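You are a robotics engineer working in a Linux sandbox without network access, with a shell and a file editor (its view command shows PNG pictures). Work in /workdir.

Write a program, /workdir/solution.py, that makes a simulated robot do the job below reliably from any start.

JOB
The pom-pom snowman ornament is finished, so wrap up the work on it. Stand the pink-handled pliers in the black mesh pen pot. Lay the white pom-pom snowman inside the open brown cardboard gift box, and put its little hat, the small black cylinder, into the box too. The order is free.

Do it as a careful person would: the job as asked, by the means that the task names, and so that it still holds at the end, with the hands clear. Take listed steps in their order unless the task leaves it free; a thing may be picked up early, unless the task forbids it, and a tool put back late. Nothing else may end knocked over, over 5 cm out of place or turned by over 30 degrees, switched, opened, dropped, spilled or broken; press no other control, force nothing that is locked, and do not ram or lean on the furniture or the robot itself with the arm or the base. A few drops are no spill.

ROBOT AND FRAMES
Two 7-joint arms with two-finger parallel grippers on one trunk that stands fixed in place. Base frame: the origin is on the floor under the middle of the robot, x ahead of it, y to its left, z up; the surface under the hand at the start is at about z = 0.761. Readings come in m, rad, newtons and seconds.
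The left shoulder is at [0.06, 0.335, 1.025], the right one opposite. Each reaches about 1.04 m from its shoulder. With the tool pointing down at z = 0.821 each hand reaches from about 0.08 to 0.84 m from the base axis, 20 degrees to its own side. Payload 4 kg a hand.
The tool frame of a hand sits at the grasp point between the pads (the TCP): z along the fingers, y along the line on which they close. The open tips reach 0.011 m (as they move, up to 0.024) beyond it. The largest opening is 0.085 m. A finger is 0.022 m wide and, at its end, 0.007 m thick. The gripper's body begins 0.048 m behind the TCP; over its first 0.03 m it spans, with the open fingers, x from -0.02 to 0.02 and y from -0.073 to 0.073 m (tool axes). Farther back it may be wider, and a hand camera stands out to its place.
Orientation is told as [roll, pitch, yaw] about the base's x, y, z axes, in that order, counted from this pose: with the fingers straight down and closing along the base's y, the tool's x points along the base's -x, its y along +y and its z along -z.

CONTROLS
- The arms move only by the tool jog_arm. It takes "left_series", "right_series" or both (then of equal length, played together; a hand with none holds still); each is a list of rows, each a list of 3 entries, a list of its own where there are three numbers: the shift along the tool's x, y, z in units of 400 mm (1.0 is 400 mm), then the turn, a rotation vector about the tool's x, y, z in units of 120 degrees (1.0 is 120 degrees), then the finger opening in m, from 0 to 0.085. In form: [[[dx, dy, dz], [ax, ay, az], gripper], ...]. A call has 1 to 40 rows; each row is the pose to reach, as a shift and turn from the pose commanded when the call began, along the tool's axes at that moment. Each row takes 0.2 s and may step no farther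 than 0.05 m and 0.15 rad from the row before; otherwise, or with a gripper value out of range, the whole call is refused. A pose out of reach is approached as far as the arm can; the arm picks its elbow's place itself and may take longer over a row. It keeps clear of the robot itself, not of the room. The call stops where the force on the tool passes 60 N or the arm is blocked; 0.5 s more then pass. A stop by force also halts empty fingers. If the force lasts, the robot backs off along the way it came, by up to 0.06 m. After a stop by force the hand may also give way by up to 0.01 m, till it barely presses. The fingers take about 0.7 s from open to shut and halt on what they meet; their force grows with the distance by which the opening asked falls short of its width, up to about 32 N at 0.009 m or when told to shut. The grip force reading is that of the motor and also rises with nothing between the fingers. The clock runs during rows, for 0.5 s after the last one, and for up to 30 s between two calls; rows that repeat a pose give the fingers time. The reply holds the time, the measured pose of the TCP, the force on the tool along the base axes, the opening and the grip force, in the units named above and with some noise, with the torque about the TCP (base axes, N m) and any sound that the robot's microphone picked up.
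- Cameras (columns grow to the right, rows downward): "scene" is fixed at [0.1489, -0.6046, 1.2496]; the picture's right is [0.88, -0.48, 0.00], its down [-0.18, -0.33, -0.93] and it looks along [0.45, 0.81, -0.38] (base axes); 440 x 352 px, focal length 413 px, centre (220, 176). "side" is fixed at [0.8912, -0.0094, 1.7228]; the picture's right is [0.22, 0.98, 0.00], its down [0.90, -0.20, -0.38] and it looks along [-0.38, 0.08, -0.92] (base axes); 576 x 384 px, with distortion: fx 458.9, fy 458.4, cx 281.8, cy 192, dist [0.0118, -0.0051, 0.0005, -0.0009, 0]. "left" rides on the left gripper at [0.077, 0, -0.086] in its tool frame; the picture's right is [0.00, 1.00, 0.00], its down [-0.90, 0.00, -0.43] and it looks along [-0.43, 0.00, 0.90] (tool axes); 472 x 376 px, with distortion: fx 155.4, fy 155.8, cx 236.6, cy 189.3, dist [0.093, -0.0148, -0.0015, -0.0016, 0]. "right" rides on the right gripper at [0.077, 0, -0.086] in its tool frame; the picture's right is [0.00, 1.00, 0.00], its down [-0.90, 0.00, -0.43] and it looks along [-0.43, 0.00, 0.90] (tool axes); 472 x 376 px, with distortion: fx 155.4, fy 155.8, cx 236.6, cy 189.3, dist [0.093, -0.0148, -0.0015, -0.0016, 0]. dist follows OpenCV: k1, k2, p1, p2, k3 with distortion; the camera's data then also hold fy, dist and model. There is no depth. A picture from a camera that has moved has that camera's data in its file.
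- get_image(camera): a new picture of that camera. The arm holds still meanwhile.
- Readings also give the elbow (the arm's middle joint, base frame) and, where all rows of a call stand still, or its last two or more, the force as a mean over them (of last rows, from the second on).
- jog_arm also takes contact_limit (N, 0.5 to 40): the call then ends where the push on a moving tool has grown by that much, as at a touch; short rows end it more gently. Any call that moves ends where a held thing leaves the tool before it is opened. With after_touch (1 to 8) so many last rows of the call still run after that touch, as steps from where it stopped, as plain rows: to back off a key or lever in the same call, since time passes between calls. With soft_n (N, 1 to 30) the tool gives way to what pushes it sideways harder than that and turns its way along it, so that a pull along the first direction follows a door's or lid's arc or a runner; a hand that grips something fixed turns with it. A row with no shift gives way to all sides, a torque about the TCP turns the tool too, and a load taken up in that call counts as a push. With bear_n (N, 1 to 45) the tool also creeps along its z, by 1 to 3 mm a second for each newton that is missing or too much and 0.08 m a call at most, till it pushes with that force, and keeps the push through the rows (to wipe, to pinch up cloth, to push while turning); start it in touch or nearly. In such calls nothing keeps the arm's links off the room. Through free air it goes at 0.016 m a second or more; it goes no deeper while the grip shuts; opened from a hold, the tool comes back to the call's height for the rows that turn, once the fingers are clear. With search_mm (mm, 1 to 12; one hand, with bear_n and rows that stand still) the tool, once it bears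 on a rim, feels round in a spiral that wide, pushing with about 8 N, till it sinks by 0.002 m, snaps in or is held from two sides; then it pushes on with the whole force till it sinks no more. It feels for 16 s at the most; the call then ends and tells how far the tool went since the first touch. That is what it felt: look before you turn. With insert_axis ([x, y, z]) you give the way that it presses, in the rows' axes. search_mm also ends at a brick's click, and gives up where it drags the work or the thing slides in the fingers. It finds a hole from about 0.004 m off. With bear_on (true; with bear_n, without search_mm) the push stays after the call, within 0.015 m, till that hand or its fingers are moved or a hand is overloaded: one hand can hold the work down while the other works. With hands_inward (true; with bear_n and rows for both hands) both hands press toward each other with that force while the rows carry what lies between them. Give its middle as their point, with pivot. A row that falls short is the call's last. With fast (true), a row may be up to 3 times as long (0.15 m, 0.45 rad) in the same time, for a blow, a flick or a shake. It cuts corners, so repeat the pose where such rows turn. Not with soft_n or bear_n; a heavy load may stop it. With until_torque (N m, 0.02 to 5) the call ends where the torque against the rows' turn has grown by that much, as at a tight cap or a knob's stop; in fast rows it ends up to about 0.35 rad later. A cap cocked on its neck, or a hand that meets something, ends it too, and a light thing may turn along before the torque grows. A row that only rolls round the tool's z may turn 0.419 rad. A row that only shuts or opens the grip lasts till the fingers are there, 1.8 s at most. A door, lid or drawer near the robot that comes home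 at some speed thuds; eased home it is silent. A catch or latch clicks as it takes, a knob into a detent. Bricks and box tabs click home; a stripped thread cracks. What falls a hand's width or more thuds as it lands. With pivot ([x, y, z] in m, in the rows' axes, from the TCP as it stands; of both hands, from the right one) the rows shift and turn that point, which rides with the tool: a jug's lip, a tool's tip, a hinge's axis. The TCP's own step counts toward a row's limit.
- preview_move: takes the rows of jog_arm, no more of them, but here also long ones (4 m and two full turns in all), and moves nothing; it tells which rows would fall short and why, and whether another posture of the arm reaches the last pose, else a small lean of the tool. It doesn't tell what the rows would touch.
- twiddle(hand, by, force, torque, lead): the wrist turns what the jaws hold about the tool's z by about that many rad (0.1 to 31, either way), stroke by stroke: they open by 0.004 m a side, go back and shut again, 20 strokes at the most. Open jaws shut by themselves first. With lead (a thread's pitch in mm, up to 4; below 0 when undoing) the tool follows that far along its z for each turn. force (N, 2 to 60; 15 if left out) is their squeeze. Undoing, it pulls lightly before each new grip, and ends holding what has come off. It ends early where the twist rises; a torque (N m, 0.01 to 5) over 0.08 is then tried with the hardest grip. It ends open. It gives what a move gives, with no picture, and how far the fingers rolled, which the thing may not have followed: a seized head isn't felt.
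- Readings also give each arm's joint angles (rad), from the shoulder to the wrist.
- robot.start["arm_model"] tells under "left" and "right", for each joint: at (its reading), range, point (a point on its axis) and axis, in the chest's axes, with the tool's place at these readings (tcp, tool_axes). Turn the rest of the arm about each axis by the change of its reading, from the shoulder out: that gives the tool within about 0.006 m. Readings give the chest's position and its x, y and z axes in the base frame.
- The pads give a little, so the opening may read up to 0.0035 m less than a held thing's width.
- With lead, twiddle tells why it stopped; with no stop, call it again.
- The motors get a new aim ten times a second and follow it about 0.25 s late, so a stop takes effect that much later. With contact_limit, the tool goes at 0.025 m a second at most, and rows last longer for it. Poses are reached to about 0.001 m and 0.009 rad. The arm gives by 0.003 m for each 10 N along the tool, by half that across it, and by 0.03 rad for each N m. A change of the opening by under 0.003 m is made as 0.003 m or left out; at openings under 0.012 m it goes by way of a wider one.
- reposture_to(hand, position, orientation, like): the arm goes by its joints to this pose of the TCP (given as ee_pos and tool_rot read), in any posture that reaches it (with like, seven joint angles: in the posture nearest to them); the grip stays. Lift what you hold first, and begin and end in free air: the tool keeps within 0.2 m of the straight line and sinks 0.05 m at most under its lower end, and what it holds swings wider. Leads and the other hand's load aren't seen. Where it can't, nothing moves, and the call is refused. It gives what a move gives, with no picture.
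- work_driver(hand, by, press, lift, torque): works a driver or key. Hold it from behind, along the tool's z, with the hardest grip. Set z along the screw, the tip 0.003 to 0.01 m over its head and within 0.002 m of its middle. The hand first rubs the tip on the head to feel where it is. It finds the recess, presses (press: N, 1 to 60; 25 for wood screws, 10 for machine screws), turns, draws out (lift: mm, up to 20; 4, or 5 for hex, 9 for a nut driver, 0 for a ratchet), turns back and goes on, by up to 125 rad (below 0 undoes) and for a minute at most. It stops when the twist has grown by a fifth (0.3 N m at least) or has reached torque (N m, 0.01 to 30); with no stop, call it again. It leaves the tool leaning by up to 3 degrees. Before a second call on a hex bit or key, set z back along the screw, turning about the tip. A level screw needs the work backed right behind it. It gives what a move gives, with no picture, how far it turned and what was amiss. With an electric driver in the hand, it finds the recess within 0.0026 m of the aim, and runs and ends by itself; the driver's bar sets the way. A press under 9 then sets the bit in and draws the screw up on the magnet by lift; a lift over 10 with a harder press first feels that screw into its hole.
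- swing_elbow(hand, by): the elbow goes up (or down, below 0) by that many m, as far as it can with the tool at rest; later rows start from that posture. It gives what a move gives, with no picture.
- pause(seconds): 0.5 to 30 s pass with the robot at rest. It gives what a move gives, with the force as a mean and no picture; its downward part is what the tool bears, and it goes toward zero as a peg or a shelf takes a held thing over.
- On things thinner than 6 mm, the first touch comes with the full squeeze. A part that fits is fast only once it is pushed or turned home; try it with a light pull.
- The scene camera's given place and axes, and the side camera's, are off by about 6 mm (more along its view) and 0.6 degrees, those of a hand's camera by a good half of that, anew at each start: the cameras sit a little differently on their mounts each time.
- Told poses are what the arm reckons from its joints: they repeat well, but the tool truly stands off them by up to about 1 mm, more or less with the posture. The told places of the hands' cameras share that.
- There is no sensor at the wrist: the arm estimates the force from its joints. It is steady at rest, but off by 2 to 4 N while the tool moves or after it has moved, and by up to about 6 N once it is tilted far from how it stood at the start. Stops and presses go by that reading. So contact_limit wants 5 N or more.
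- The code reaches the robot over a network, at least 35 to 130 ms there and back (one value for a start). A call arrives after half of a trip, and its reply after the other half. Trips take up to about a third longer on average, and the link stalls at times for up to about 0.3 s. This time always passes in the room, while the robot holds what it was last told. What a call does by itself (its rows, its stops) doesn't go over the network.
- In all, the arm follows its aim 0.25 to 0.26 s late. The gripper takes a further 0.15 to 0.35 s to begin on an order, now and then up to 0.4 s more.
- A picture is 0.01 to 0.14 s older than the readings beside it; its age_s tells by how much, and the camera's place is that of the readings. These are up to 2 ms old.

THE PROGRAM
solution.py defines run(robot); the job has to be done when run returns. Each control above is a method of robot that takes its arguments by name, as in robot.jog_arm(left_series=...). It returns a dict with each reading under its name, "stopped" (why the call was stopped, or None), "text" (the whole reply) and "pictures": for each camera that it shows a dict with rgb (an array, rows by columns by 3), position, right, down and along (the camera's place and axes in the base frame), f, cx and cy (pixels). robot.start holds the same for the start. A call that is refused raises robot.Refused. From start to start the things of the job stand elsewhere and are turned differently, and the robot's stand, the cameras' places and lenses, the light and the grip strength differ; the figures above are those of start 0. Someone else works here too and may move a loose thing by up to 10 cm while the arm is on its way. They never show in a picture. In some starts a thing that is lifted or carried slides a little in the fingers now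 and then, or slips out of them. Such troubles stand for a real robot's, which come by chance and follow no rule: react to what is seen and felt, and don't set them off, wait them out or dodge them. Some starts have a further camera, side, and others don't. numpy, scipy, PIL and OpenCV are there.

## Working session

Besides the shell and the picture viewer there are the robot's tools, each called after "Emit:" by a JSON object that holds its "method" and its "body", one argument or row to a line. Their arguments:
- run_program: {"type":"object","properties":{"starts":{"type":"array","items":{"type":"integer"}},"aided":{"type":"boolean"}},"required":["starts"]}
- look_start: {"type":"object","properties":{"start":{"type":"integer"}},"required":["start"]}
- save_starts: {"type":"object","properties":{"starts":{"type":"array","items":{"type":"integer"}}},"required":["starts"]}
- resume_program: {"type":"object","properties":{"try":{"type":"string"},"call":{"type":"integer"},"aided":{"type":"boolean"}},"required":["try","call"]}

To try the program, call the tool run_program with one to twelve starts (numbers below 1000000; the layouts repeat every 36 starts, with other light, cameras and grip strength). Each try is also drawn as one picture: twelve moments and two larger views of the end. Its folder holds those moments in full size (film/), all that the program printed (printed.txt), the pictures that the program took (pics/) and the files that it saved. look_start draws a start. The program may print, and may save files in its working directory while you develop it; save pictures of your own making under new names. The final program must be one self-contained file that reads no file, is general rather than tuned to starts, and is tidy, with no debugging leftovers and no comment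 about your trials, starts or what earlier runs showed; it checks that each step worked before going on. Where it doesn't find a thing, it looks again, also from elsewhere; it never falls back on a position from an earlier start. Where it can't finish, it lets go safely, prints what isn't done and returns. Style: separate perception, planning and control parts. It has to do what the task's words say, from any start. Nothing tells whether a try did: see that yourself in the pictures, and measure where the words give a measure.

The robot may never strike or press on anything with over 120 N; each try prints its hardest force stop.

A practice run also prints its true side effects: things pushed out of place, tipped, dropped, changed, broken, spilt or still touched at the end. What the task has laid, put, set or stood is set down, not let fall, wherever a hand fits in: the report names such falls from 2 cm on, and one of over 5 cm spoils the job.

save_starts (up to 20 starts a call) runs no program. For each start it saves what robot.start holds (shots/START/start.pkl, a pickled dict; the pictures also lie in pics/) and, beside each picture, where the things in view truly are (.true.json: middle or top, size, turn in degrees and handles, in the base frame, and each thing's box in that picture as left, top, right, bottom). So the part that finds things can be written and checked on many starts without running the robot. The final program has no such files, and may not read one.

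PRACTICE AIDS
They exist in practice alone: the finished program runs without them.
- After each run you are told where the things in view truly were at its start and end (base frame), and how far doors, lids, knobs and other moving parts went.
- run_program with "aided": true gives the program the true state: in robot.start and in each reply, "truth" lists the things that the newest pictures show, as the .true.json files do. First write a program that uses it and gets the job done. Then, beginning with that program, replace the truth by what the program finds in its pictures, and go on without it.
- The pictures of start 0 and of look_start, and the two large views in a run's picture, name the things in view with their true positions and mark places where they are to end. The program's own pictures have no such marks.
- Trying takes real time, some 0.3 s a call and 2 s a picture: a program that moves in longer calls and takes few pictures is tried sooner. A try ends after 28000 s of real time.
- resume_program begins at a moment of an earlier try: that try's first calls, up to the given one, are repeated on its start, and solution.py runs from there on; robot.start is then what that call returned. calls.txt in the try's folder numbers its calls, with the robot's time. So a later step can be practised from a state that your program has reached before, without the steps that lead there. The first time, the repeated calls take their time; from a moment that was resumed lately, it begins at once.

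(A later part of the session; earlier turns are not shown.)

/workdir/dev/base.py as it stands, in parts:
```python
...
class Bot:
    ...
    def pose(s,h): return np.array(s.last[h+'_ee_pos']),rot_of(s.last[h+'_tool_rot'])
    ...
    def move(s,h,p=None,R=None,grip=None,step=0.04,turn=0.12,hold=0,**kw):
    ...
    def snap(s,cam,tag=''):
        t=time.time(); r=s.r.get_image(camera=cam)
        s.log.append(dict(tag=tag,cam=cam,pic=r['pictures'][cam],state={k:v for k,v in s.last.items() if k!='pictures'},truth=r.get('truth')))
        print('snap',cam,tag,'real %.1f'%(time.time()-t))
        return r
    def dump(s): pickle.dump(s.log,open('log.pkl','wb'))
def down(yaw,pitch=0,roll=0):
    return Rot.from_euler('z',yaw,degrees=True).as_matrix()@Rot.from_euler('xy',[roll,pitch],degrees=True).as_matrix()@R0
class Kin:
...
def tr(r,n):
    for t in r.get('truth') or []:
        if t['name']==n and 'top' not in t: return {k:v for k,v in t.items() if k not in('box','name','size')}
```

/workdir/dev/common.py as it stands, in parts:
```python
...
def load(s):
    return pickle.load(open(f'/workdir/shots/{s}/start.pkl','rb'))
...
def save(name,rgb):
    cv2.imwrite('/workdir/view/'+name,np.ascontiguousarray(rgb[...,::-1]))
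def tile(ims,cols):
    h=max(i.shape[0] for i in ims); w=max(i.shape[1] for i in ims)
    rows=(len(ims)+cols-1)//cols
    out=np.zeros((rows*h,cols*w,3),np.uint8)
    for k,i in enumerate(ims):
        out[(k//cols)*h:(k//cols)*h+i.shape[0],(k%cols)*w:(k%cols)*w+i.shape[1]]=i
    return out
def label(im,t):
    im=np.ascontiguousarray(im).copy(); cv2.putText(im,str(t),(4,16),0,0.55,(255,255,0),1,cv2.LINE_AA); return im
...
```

Emit:
{"method": "run_program", "body": {
  "starts": [0],
  "aided": true
}}

```text
start 0: the program ran to its end; ended at 84 s after 48 calls; force stops 0; side effects: none; picture: runs/005_start0/film.png
truly, at the start (base frame, m): cutting pliers middle [0.525, 0.028, 0.766], turned -154.0 degrees; pen pot middle [0.819, 0.206, 0.81], turned 174.0 degrees; pom-pom snowman middle [0.635, -0.128, 0.784]; gift box top [0.69, -0.01, 0.765], turned 0.0 degrees; toy hat crown middle [0.489, -0.158, 0.772], turned -150.0 degrees; gift box middle [0.69, -0.01, 0.796], turned 0.0 degrees; glue gun middle [0.656, -0.208, 0.81], turned 48.0 degrees; glue gun trigger middle [0.646, -0.219, 0.791], turned to -0.0 degrees (shut 0.0, open 16.0); checked ribbon middle [0.507, 0.197, 0.766], its own corners [[0.498, 0.223, 0.763], [0.475, 0.145, 0.761], [0.476, 0.145, 0.77], [0.498, 0.223, 0.772]], 36% lying open; ribbon spool middle [0.514, 0.2, 0.767], turned -24.0 degrees; pliers handle middle [0.515, 0.046, 0.766], turned to -0.0 degrees (shut 0.0, open 38.0); pipe cleaner middle [0.579, 0.205, 0.763]; grey second winding arch middle [0.563, 0.287, 0.769], turned to 0.0 degrees (shut 0.0, open 120.0); pom-pom maker middle [0.569, 0.3, 0.771], turned -15.0 degrees; pipe cleaner middle [0.626, 0.1, 0.763]; grey first winding arch middle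 [0.574, 0.312, 0.769], turned to -0.0 degrees (shut 0.0, open 120.0)
truly, at the end (base frame, m): cutting pliers middle [0.802, 0.204, 0.84], turned -26.0 degrees; pen pot middle [0.82, 0.206, 0.81], turned 174.0 degrees; pom-pom snowman middle [0.635, -0.128, 0.784]; gift box top [0.708, -0.046, 0.765], turned 2.0 degrees; toy hat crown middle [0.489, -0.158, 0.772], turned -150.0 degrees; gift box middle [0.708, -0.046, 0.796], turned 2.0 degrees; yarn end middle [0.813, 0.048, 0.776]; pipe cleaner middle [0.626, 0.1, 0.763]; yarn ball middle [0.871, 0.021, 0.806], turned -70.0 degrees; drip tile middle [0.717, -0.158, 0.763], turned -42.0 degrees; wire stand middle [0.68, -0.182, 0.767], turned to -0.0 degrees (shut 0.0, open 100.0); glue gun middle [0.656, -0.208, 0.81], turned 48.0 degrees; pliers handle middle [0.812, 0.223, 0.839], turned to -0.0 degrees (shut 0.0, open 38.0); pom-pom maker middle [0.592, 0.347, 0.771], turned -70.0 degrees; brown second winding arch middle [0.576, 0.343, 0.769], turned to -0.0 degrees (shut 0.0, open 120.0); pipe cleaner middle [0.579, 0.205, 0.763]
truly, parts that move: glue gun trigger turns from 0 (shut) to 16 (open) degrees: -0 at the start, -0 to -0 on the way, -0 at the end; pliers handle turns from 0 (shut) to 38 (open) degrees: -0 at the start, -0 to -0 on the way, -0 at the end; grey second winding arch turns from 0 (shut) to 120 (open) degrees: 0 at the start, 0 to 0 on the way, 0 at the end; grey first winding arch turns from 0 (shut) to 120 (open) degrees: -0 at the start, -0 to -0 on the way, -0 at the end; brown first winding arch turns from 0 (shut) to 120 (open) degrees: 0 at the start, 0 to 0 on the way, 0 at the end; brown second winding arch turns from 0 (shut) to 120 (open) degrees: -0 at the start, -0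 to -0 on the way, -0 at the end; clothes peg leg turns from 0 (shut) to 13 (open) degrees: -0 at the start, -0 to -0 on the way, -0 at the end; clothes peg leg turns from 0 (shut) to 13 (open) degrees: -0 at the start, -0 to -0 on the way, -0 at the end
0.2] 0.11  t 50.1 real 2.7 F [0.1, -0.5, 0.4] w 0.0197 0.2
move right [ 0.69  -0.01   0.839] err [ 0.6  0.4 16.1] 0.11 stopped in row 3 (right hand): the force on the tool changed t 53.9 real 7.6 F [-1.5, 1.2, 1.6] w 0.0197 0.0
move right [ 0.691 -0.01   0.855] err [-0.3  0.1 -0.4] 0.11  t 55.8 real 4.0 F [-0.3, 1.1, 0.5] w 0.0847 0.1
DEPTH -0.012160137064100462 thick -0.0028499999999999984
move right [ 0.69  -0.01   0.854] err [0.  0.3 0.6] 0.06  t 57.6 real 4.2 F [0.1, 1.3, 1.3] w 0.0139 0.2
move right [ 0.69  -0.01   0.829] err [ 0.3  0.5 26. ] 0.37 stopped in row 1 (right hand): the force on the tool changed t 58.8 real 3.9 F [-2.0, 0.9, 1.8] w 0.0139 0.1
move right [ 0.69  -0.01   0.855] err [-0.5 -0.9 -0.6] 0.34  t 60.7 real 4.0 F [-1.1, 1.7, 0.0] w 0.0853 0.1
DEPTH -0.012112330888961576 thick -0.00315
move right [ 0.69  -0.01   0.854] err [0.1 0.2 0.5] 0.0  t 62.9 real 6.0 F [-0.4, 1.5, 0.6] w 0.0139 0.1
move right [ 0.69  -0.01   0.821] err [ 0.1 -0.4 -1.2] 0.13  t 64.8 real 5.1 F [-1.4, -0.6, 0.6] w 0.0139 0.0
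move right [ 0.69  -0.01   0.819] err [0.  0.1 0.5] 0.11  t 66.8 real 2.8 F [-1.3, -0.7, 0.5] w 0.0853 0.0
DEPTH 0.021987669111038444 thick -0.00315
move right [ 0.69 -0.01  0.82] err [0. 0. 0.] 0.0  t 68.8 real 3.2 F [-1.3, -0.7, 0.3] w 0.0139 0.0
move right [ 0.69  -0.01   0.815] err [ 0.2  0.8 -0.6] 0.06  t 69.6 real 1.2 F [-1.9, -0.4, 1.6] w 0.0139 0.0
move right [ 0.69  -0.009  0.814] err [ 0.2 -0.2  0.5] 0.06  t 71.6 real 2.8 F [-2.4, 0.1, 1.2] w 0.0853 0.1
DEPTH 0.027387669111038404 thick -0.00315
move right [ 0.69  -0.009  0.814] err [-0.1  0.   0. ] 0.0  t 73.5 real 2.7 F [-2.4, 0.1, 1.0] w 0.0139 0.0
move right [ 0.69  -0.01   0.809] err [-0.1 -0.6 -0.3] 0.11  t 74.3 real 2.1 F [-0.2, -0.3, 0.6] w 0.0139 0.1
move right [ 0.69  -0.011  0.808] err [0.1 0.1 0.5] 0.11  t 76.3 real 2.8 F [-0.9, 0.2, 0.4] w 0.0853 0.1
DEPTH 0.03308766911103844 thick -0.00315
move right [ 0.69  -0.01   0.809] err [0. 0. 0.] 0.0  t 78.1 real 2.3 F [-1.1, 0.2, 0.4] w 0.0139 0.0
move right [ 0.69  -0.01   0.804] err [-0.1  0.6 -0.4] 0.0  t 78.9 real 1.2 F [-0.2, -0.3, 1.5] w 0.0139 0.0
move right [ 0.69  -0.009  0.803] err [0.1 0.  0.1] 0.0  t 80.7 real 3.4 F [-1.2, 1.0, 0.9] w 0.0853 0.0
DEPTH 0.03858766911103839 thick -0.00315
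move right [ 0.69  -0.009  0.803] err [0.  0.  0.1] 0.0  t 82.8 real 3.1 F [-1.4, 1.1, 1.2] w 0.0139 0.2
move right [ 0.69 -0.01  0.92] err [0.3 0.2 0. ] 0.13  t 84.2 real 2.2 F [-0.6, 1.3, -0.3] w 0.0139 0.0
snap right box real 1.7
```

```bash
cd /workdir/runs/005_start0; grep -v '^snap' printed.txt | grep -vE '^(left|right|chest)[_ ]' | cut -c1-330 | head -32; cd ../../dev;  python3 -c "
from common import *
from base import tr
L=pickle.load(open('../runs/005_start0/log.pkl','rb'))
for l in L: print(l['tag'],l['cam'],(tr(l,'gift box') or {}).get('centre'))
save('a.png',tile([label(l['pic']['rgb'],l['tag']) for l in L if l['tag'] not in('held',)],4))
"
```

```text
move right [ 0.42 -0.35  1.1 ] err [ 0.1 -0.3  0.6] 0.16  t 1.7 real 3.1 F [-1.3, -0.1, 0.3] w 0.0853 0.1
repose left [0.56  0.057 0.95 ] err [-0.1 -0.1 -0.1] 0.3 None t 12.3 real 16.6 like [ 0.53  0.69  0.07  1.17 -0.04  1.28 -0.94] q [0.531, 0.689, 0.07, 1.169, -0.049, 1.283, -0.929]
move left [0.56  0.057 0.83 ] err [ 0.7  0.4 -0.4] 0.48  t 13.5 real 2.5 F [-1.4, -0.2, -0.4] w 0.0684 0.1
move left [0.56  0.057 0.775] err [0.2 0.1 2.4] 0.23  t 16.4 real 4.5 F [-0.7, 0.7, 4.4] w 0.0687 1.3
touch tip z 0.7604600360432648 t: 16.4
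move left [0.56  0.057 0.784] err [-0.5 -0.6 -2. ] 0.16  t 17.1 real 1.3 F [-0.5, 0.1, -0.9] w 0.0684 0.1
move left [0.56  0.057 0.782] err [-0.2  0.7  0.3] 0.0  t 19.2 real 4.5 F [-0.1, -0.4, -0.8] w 0.0539 31.8
{'centre': [0.524, 0.029, 0.766], 'yaw': -153.0, 'tilt': 0, 'foot_top_z': [0.759, 0.773]} {'centre': [0.513, 0.047, 0.766], 'handles': [[0.538, 0.071, 0.766]], 'moves': 'turns', 'axis': [0.0, 0.0, 1.0], 'pivot': [0.472, 0.013, 0.766], 'now': -0.0, 'shut_open': [0.0, 38.0]}
move left [0.56  0.057 0.84 ] err [ 0.6 -0.7 -0.1] 0.11  t 21.1 real 4.3 F [-0.7, 0.1, -1.7] w 0.0539 31.7
{'centre': [0.525, 0.028, 0.824], 'yaw': -153.0, 'tilt': 0, 'foot_top_z': [0.817, 0.831]} {'centre': [0.514, 0.046, 0.824], 'handles': [[0.539, 0.071, 0.824]], 'moves': 'turns', 'axis': [0.0, 0.0, 1.0], 'pivot': [0.473, 0.012, 0.824], 'now': -0.0, 'shut_open': [0.0, 38.0]}
[-0.04, -0.19, -0.01]
move left [0.66 0.22 1.  ] err [ 0.4 -0.3 -0.2] 0.37  t 23.1 real 5.4 F [-1.3, -1.0, -1.7] w 0.0539 31.5
{'centre': [0.615, 0.218, 0.984], 'yaw': 169.0, 'tilt': 0, 'foot_top_z': [0.977, 0.991]} {'centre': [0.618, 0.239, 0.984], 'handles': [[0.652, 0.244, 0.984]], 'moves': 'turns', 'axis': [0.0, 0.0, 1.0], 'pivot': [0.564, 0.237, 0.984], 'now': -0.0, 'shut_open': [0.0, 38.0]}
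move left [0.835 0.203 1.01 ] err [0.2 0.  1.2] 0.28  t 26.2 real 7.5 F [-5.2, -2.0, -6.8] w 0.0539 31.3
[0.195, 0.787, 0.07, 1.737, 0.056, -0.778, -0.082]
{'centre': [0.841, 0.191, 0.963], 'yaw': 168.0, 'tilt': 82, 'foot_top_z': [0.884, 1.042]} {'centre': [0.845, 0.212, 0.962], 'handles': [[0.852, 0.222, 0.994]], 'moves': 'turns', 'axis': [-0.97, 0.21, 0.14], 'pivot': [0.836, 0.202, 0.91], 'now': -0.0, 'shut_open': [0.0, 38.0]}
move left [0.835 0.203 0.93 ] err [ 0.1  0.5 -0.2] 0.44  t 28.0 real 3.6 F [-5.6, -1.8, -4.7] w 0.0539 31.8
move left [0.835 0.203 0.87 ] err [-0.2 -0.2 21.4] 0.0 stopped in row 2 (left hand): the force on the tool changed  t 30.7 real 6.5 F [-6.0, -1.4, -3.4] w 0.0539 31.4
[0.192, 1.045, 0.065, 1.719, 0.031, -1.023, -0.07]
{'centre': [0.84, 0.191, 0.844], 'yaw': 169.0, 'tilt': 81, 'foot_top_z': [0.765, 0.923]} {'centre': [0.821, 0.205, 0.811], 'yaw': 174.0, 'tilt': 2, 'foot_top_z': [0.76, 0.862]}
move left [0.835 0.203 0.891] err [0.  0.1 0.1] 0.11  t 32.5 real 2.6 F [-5.2, -1.6, -3.8] w 0.0748 0.0
{'centre': [0.81, 0.204, 0.842], 'yaw': -36.0, 'tilt': 103, 'foot_top_z': [0.764, 0.921]} {'centre': [0.82, 0.206, 0.81], 'yaw': 174.0, 'tilt': 0, 'foot_top_z': [0.761, 0.859]}
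move left [0.757 0.217 0.925] err [ 0.2 -0.4  0.4] 0.07  t 33.7 real 1.7 F [-3.6, -3.1, -5.4] w 0.0748 0.0
{'centre': [0.802, 0.204, 0.84], 'yaw': -26.0, 'tilt': 109, 'foot_top_z': [0.764, 0.917]} {'centre': [0.82, 0.206, 0.81], 'yaw': 174.0, 'tilt': 0, 'foot_top_z': [0.761, 0.859]}
move left [0.55 0.4  1.05] err [-0.4 -1.8 -0.9] 0.5  t 37.5 real 4.8 F [-1.8, -0.1, -0.7] w 0.0748 0.0
repose right [ 0.69 -0.01  0.92] err [-0.9 -0.2 -0.2] 0.16 None t 48.4 real 13.9 like None q [0.464, 1.276, -0.255, 0.04, 0.251, 1.826, -0.475]
move right [ 0.689 -0.01   0.92 ] err [ 0.2 -0.2  0.2] 0.11  t 50.1 real 2.7 F [0.1, -0.5, 0.4] w 0.0197 0.2
move right [ 0.69  -0.01   0.839] err [ 0.6  0.4 16.1] 0.11 stopped in row 3 (right hand): the force on the tool changed t 53.9 real 7.6 F [-1.5, 1.2, 1.6] w 0.0197 0.0
move right [ 0.691 -0.01   0.855] err [-0.3  0.1 -0.4] 0.11  t 55.8 real 4.0 F [-0.3, 1.1, 0.5] w 0.0847 0.1
DEPTH -0.012160137064100462 thick -0.0028499999999999984
move right [ 0.69  -0.01   0.854] err [0.  0.3 0.6] 0.06  t 57.6 real 4.2 F [0.1, 1.3, 1.3] w 0.0139 0.2
move right [ 0.69  -0.01   0.829] err [ 0.3  0.5 26. ] 0.37 stopped in row 1 (right hand): the force on the tool changed t 58.8 real 3.9 F [-2.0, 0.9, 1.8] w 0.0139 0.1
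hover left [0.69, -0.01, 0.796]
held left [0.69, -0.01, 0.796]
lifted left [0.69, -0.01, 0.796]
carried left [0.69, -0.01, 0.796]
above left [0.69, -0.01, 0.796]
above scene [0.69, -0.01, 0.796]
in scene [0.69, -0.01, 0.796]
down left [0.69, -0.01, 0.796]
down scene [0.69, -0.01, 0.796]
open left [0.69, -0.01, 0.796]
back left [0.69, -0.01, 0.796]
back scene [0.69, -0.01, 0.796]
box right [0.708, -0.046, 0.796]
```

View /workdir/view/a.png

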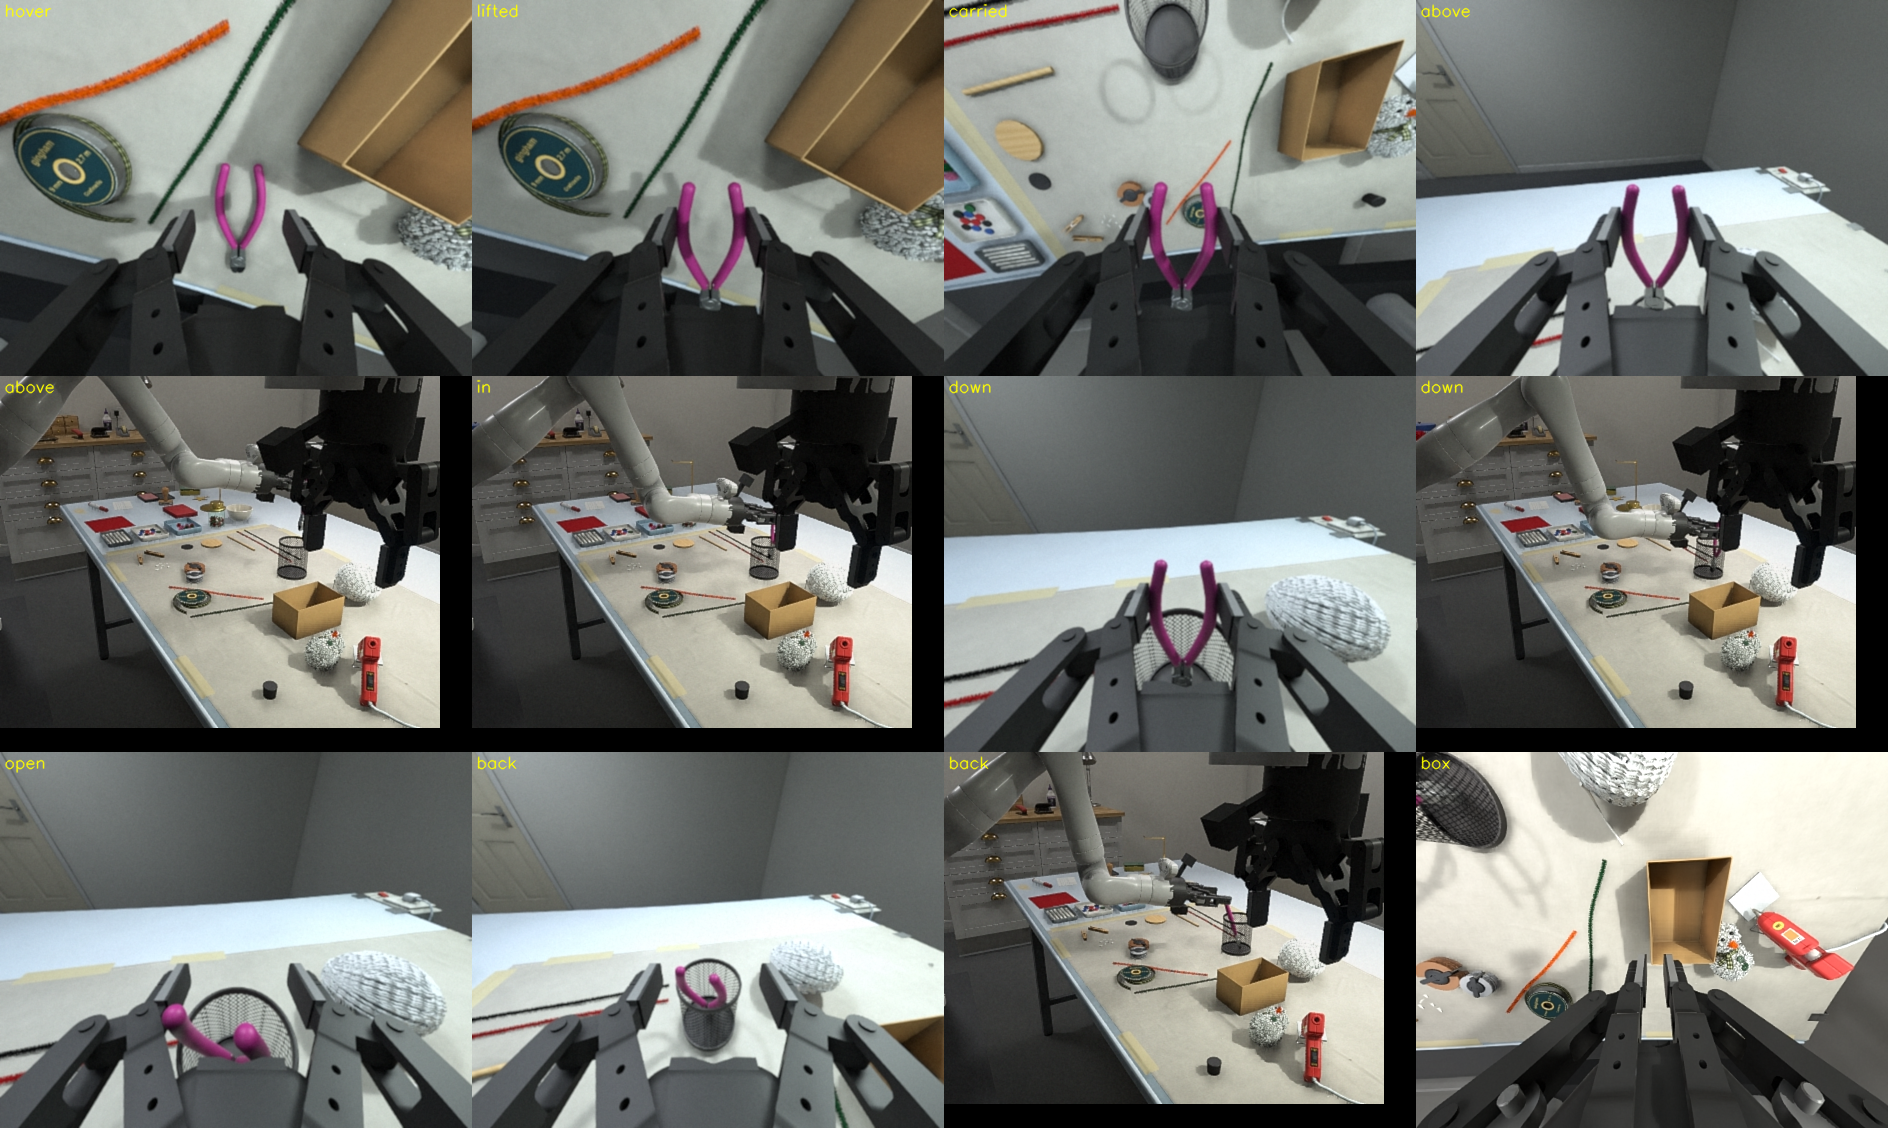

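View /workdir/runs/005_start0/film.png

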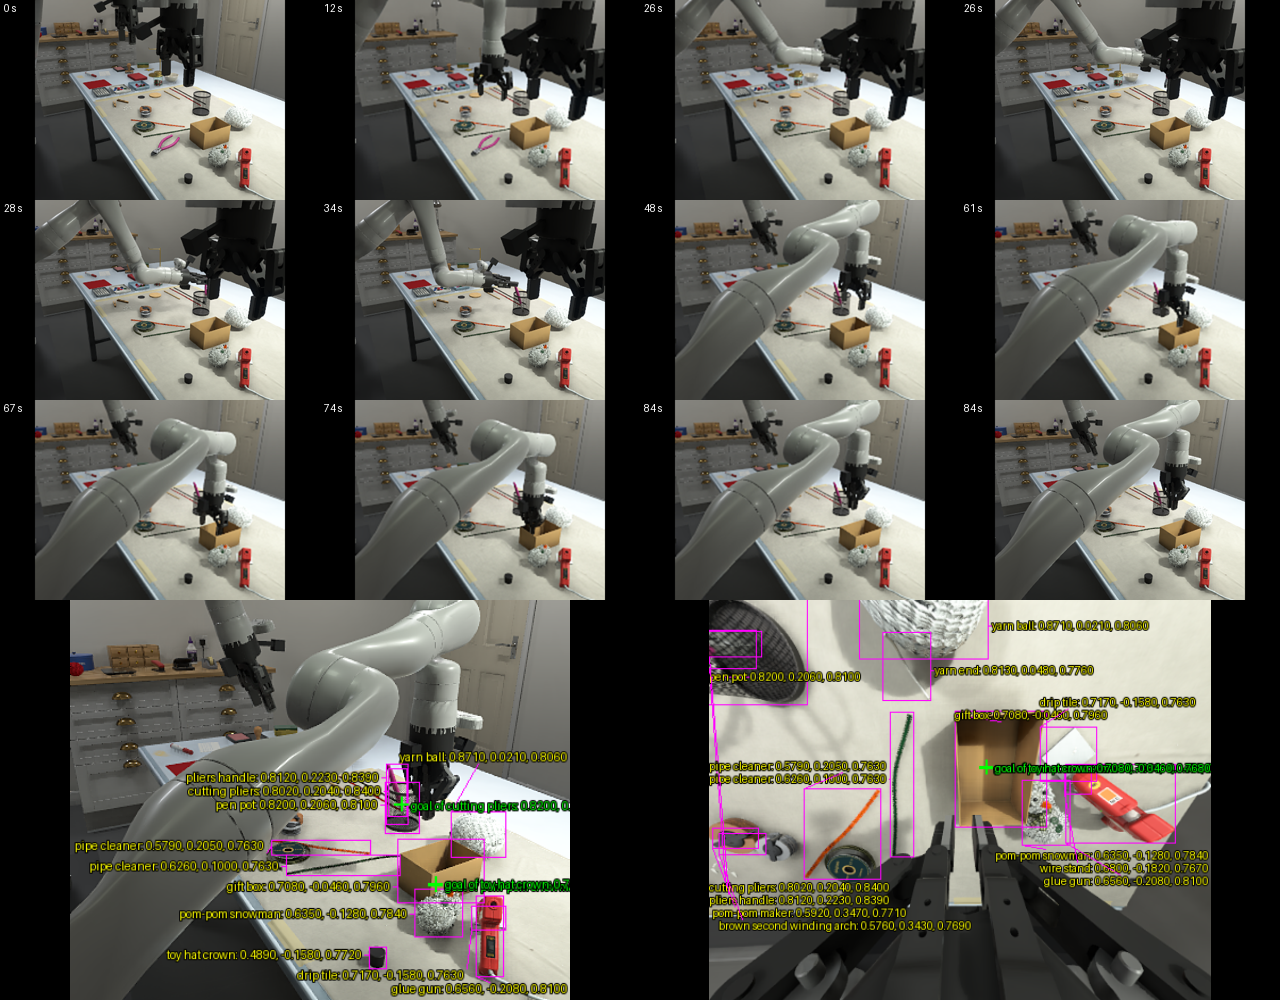

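```bash
cd /workdir; cat dev/base.py > solution.py; cat >> solution.py <<'E'
def reach(w): return np.sqrt(0.0575**2-(w/2-0.0055)**2)-0.033
def run(robot):
    b=Bot(robot)
    K={h:Kin(robot.start,h) for h in('left','right')}
    h='right'
    b.move('left',[0.42,0.4,1.1])
    def box():
        t=tr(b.last,'gift box') or tr(robot.start,'gift box'); print('   box',t); return np.array(t['centre'])*[1,1,0],t['yaw']
    c,y=box()
    b.move(h,[0.5,-0.15,1.0],down(-90),grip=0.014); b.move(h,c+[0,0,0.89],down(180+y))
    for d in (0.012,0.02,0.028,0.035,0.04,0.045,0.05):
        b.snap(h); c,y=box()
        b.move(h,c+[0,0,0.831-d+reach(0.04)],down(180+y),contact_limit=6)
        r=b.move(h,grip=0.085,hold=1); w=r['right_grip_width']
        print('DEPTH',0.831-(b.pose(h)[0][2]-reach(w)),'thick',(0.079-w)/2)
        b.move(h,grip=0.008,hold=1)
    b.move(h,c+[0,0,0.89]); b.snap(h,'box')
    b.dump()
E
```

```text
(no output)
```

Emit:
{"method": "run_program", "body": {
  "starts": [24],
  "aided": true
}}

```text
start 24: the program ran to its end; ended at 62 s after 33 calls; force stops 0; side effects: none; picture: runs/006_start24/film.png
truly, at the start (base frame, m): cutting pliers middle [0.464, -0.049, 0.766], turned -52.0 degrees; pen pot middle [0.749, 0.217, 0.81], turned 129.0 degrees; pom-pom snowman middle [0.585, -0.178, 0.784]; gift box top [0.64, -0.06, 0.765], turned 0.0 degrees; toy hat crown middle [0.363, 0.105, 0.772], turned -22.0 degrees; gift box middle [0.64, -0.06, 0.796], turned 0.0 degrees; pliers handle middle [0.447, -0.063, 0.766], turned to -0.0 degrees (shut 0.0, open 38.0); glue gun middle [0.606, -0.258, 0.81], turned 48.0 degrees; glue gun trigger middle [0.596, -0.269, 0.791], turned to -0.0 degrees (shut 0.0, open 16.0);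 ribbon spool middle [0.464, 0.15, 0.767], turned -24.0 degrees; checked ribbon middle [0.457, 0.147, 0.766], its own corners [[0.448, 0.173, 0.763], [0.425, 0.095, 0.761], [0.426, 0.095, 0.77], [0.448, 0.173, 0.772]], 36% lying open; grey second winding arch middle [0.513, 0.237, 0.769], turned to 0.0 degrees (shut 0.0, open 120.0); pom-pom maker middle [0.519, 0.25, 0.771], turned -15.0 degrees; grey first winding arch middle [0.524, 0.262, 0.769], turned to -0.0 degrees (shut 0.0, open 120.0); brown second winding arch middle [0.526, 0.293, 0.769], turned to -0.0 degrees (shut 0.0, open 120.0); pipe cleaner middle [0.529, 0.155, 0.763]
truly, at the end (base frame, m): cutting pliers middle [0.464, -0.049, 0.766], turned -52.0 degrees; pen pot middle [0.749, 0.217, 0.81], turned 129.0 degrees; pom-pom snowman middle [0.585, -0.178, 0.784]; gift box top [0.641, -0.069, 0.765], turned 0.0 degrees; toy hat crown middle [0.363, 0.105, 0.772], turned -22.0 degrees; gift box middle [0.641, -0.069, 0.796], turned 0.0 degrees; yarn end middle [0.763, -0.002, 0.776]; pipe cleaner middle [0.576, 0.05, 0.763]; drip tile middle [0.667, -0.208, 0.763], turned -42.0 degrees; yarn ball middle [0.821, -0.029, 0.806], turned -70.0 degrees; wire stand middle [0.63, -0.232, 0.767], turned to -0.0 degrees (shut 0.0, open 100.0); glue gun middle [0.606, -0.258, 0.81], turned 48.0 degrees; glue gun trigger middle [0.596, -0.269, 0.791], turned to -0.0 degrees (shut 0.0, open 16.0); pliers handle middle [0.447, -0.063, 0.766], turned to -0.0 degrees (shut 0.0, open 38.0); pipe cleaner middle [0.529, 0.155, 0.763]; ribbon spool middle [0.464, 0.15, 0.767], turned -24.0 degrees
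truly, parts that move: pliers handle turns from 0 (shut) to 38 (open) degrees: -0 at the start, -0 to -0 on the way, -0 at the end; glue gun trigger turns from 0 (shut) to 16 (open) degrees: -0 at the start, -0 to -0 on the way, -0 at the end; grey second winding arch turns from 0 (shut) to 120 (open) degrees: 0 at the start, 0 to 0 on the way, 0 at the end; grey first winding arch turns from 0 (shut) to 120 (open) degrees: -0 at the start, -0 to -0 on the way, -0 at the end; brown second winding arch turns from 0 (shut) to 120 (open) degrees: -0 at the start, -0 to -0 on the way, -0 at the end; clothes peg leg turns from 0 (shut) to 13 (open) degrees: -0 at the start, -0 to -0 on the way, -0 at the end; clothes peg leg turns from 0 (shut) to 13 (open) degrees: -0 at the start, -0 to -0 on the way, -0 at the end; brown first winding arch turns from 0 (shut) to 120 (open) degrees: 0 at the start, 0 to 0 on the way, 0 at the end
': 0, 'foot_top_z': [0.761, 0.831]}
move right [ 0.641 -0.068  0.826] err [ 0.   0.3 -0.5] 0.31  t 21.8 real 1.8 F [-1.5, 0.2, 0.7] w 0.0072 0.2
move right [ 0.641 -0.068  0.825] err [0.1 0.  0.5] 0.11  t 23.9 real 4.2 F [-1.7, 0.1, 1.5] w 0.0879 0.1
DEPTH 0.015153333203388852 thick -0.0044500000000000026
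move right [ 0.641 -0.068  0.826] err [-0.4 -0.4 -0.2] 0.16  t 26.0 real 4.7 F [-1.7, 0.9, -0.3] w 0.0069 0.1
snap right  real 1.1
   box {'centre': [0.641, -0.068, 0.796], 'yaw': 0.0, 'tilt': 0, 'foot_top_z': [0.761, 0.831]}
move right [ 0.641 -0.068  0.819] err [0.2 0.3 0.1] 0.35  t 27.0 real 1.7 F [-3.2, 0.2, 0.8] w 0.0069 0.0
move right [ 0.641 -0.068  0.819] err [0.1 0.  0.2] 0.11  t 32.9 real 10.6 F [-2.8, 0.3, 3.2] w 0.0516 0.0
DEPTH 0.03289739770658051 thick 0.0137
move right [ 0.641 -0.068  0.819] err [-0.2 -0.1  0.2] 0.0  t 34.7 real 3.6 F [-3.1, -0.1, 0.8] w 0.0081 0.1
snap right  real 1.1
   box {'centre': [0.641, -0.068, 0.796], 'yaw': 0.0, 'tilt': 0, 'foot_top_z': [0.761, 0.831]}
move right [ 0.641 -0.068  0.814] err [ 0.1  0.2 -0.4] 0.32  t 35.6 real 1.2 F [-1.8, -0.3, 0.5] w 0.0081 0.1
move right [ 0.641 -0.068  0.813] err [0.4 0.2 0.5] 0.54  t 41.4 real 12.2 F [-1.4, -0.5, 3.9] w 0.0501 0.1
DEPTH 0.03837446254934018 thick 0.014450000000000001
move right [ 0.642 -0.068  0.814] err [-0.5 -0.4 -0.8] 0.49  t 43.2 real 4.1 F [-1.2, 0.0, 2.1] w 0.0087 0.0
snap right  real 1.2
   box {'centre': [0.641, -0.068, 0.796], 'yaw': 0.0, 'tilt': 0, 'foot_top_z': [0.761, 0.831]}
move right [ 0.641 -0.068  0.809] err [ 0.3 -0.3  0.4] 0.36  t 44.3 real 1.5 F [-0.7, 0.1, 1.3] w 0.0087 0.0
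move right [ 0.641 -0.068  0.809] err [1.  0.4 4.6] 0.11  t 50.1 real 11.9 F [-1.6, 0.4, 6.9] w 0.0501 0.0
DEPTH 0.03847446254934017 thick 0.014450000000000001
move right [ 0.642 -0.068  0.814] err [-1.   0.  -4.6] 0.21  t 52.1 real 4.1 F [-1.6, -0.1, 0.9] w 0.0084 0.0
snap right  real 1.1
   box {'centre': [0.641, -0.068, 0.796], 'yaw': 0.0, 'tilt': 0, 'foot_top_z': [0.761, 0.831]}
move right [ 0.641 -0.068  0.804] err [ 0.3 -0.2 -0.3] 0.35  t 53.0 real 1.4 F [-2.0, 0.2, 1.1] w 0.0084 0.0
move right [ 0.641 -0.068  0.803] err [-0.3 -0.2  1.2] 0.6  t 58.8 real 15.3 F [-2.7, -0.2, 3.3] w 0.0132 0.0
DEPTH 0.05098947729802383 thick 0.0329
move right [ 0.641 -0.068  0.804] err [-0.1  0.2 -1.4] 0.11  t 60.5 real 3.9 F [-2.0, -0.4, 0.5] w 0.0087 0.0
move right [ 0.641 -0.068  0.89 ] err [0.3 0.1 1.1] 0.11  t 61.7 real 2.2 F [-2.3, -0.9, 0.3] w 0.0087 0.1
snap right box real 1.1
```

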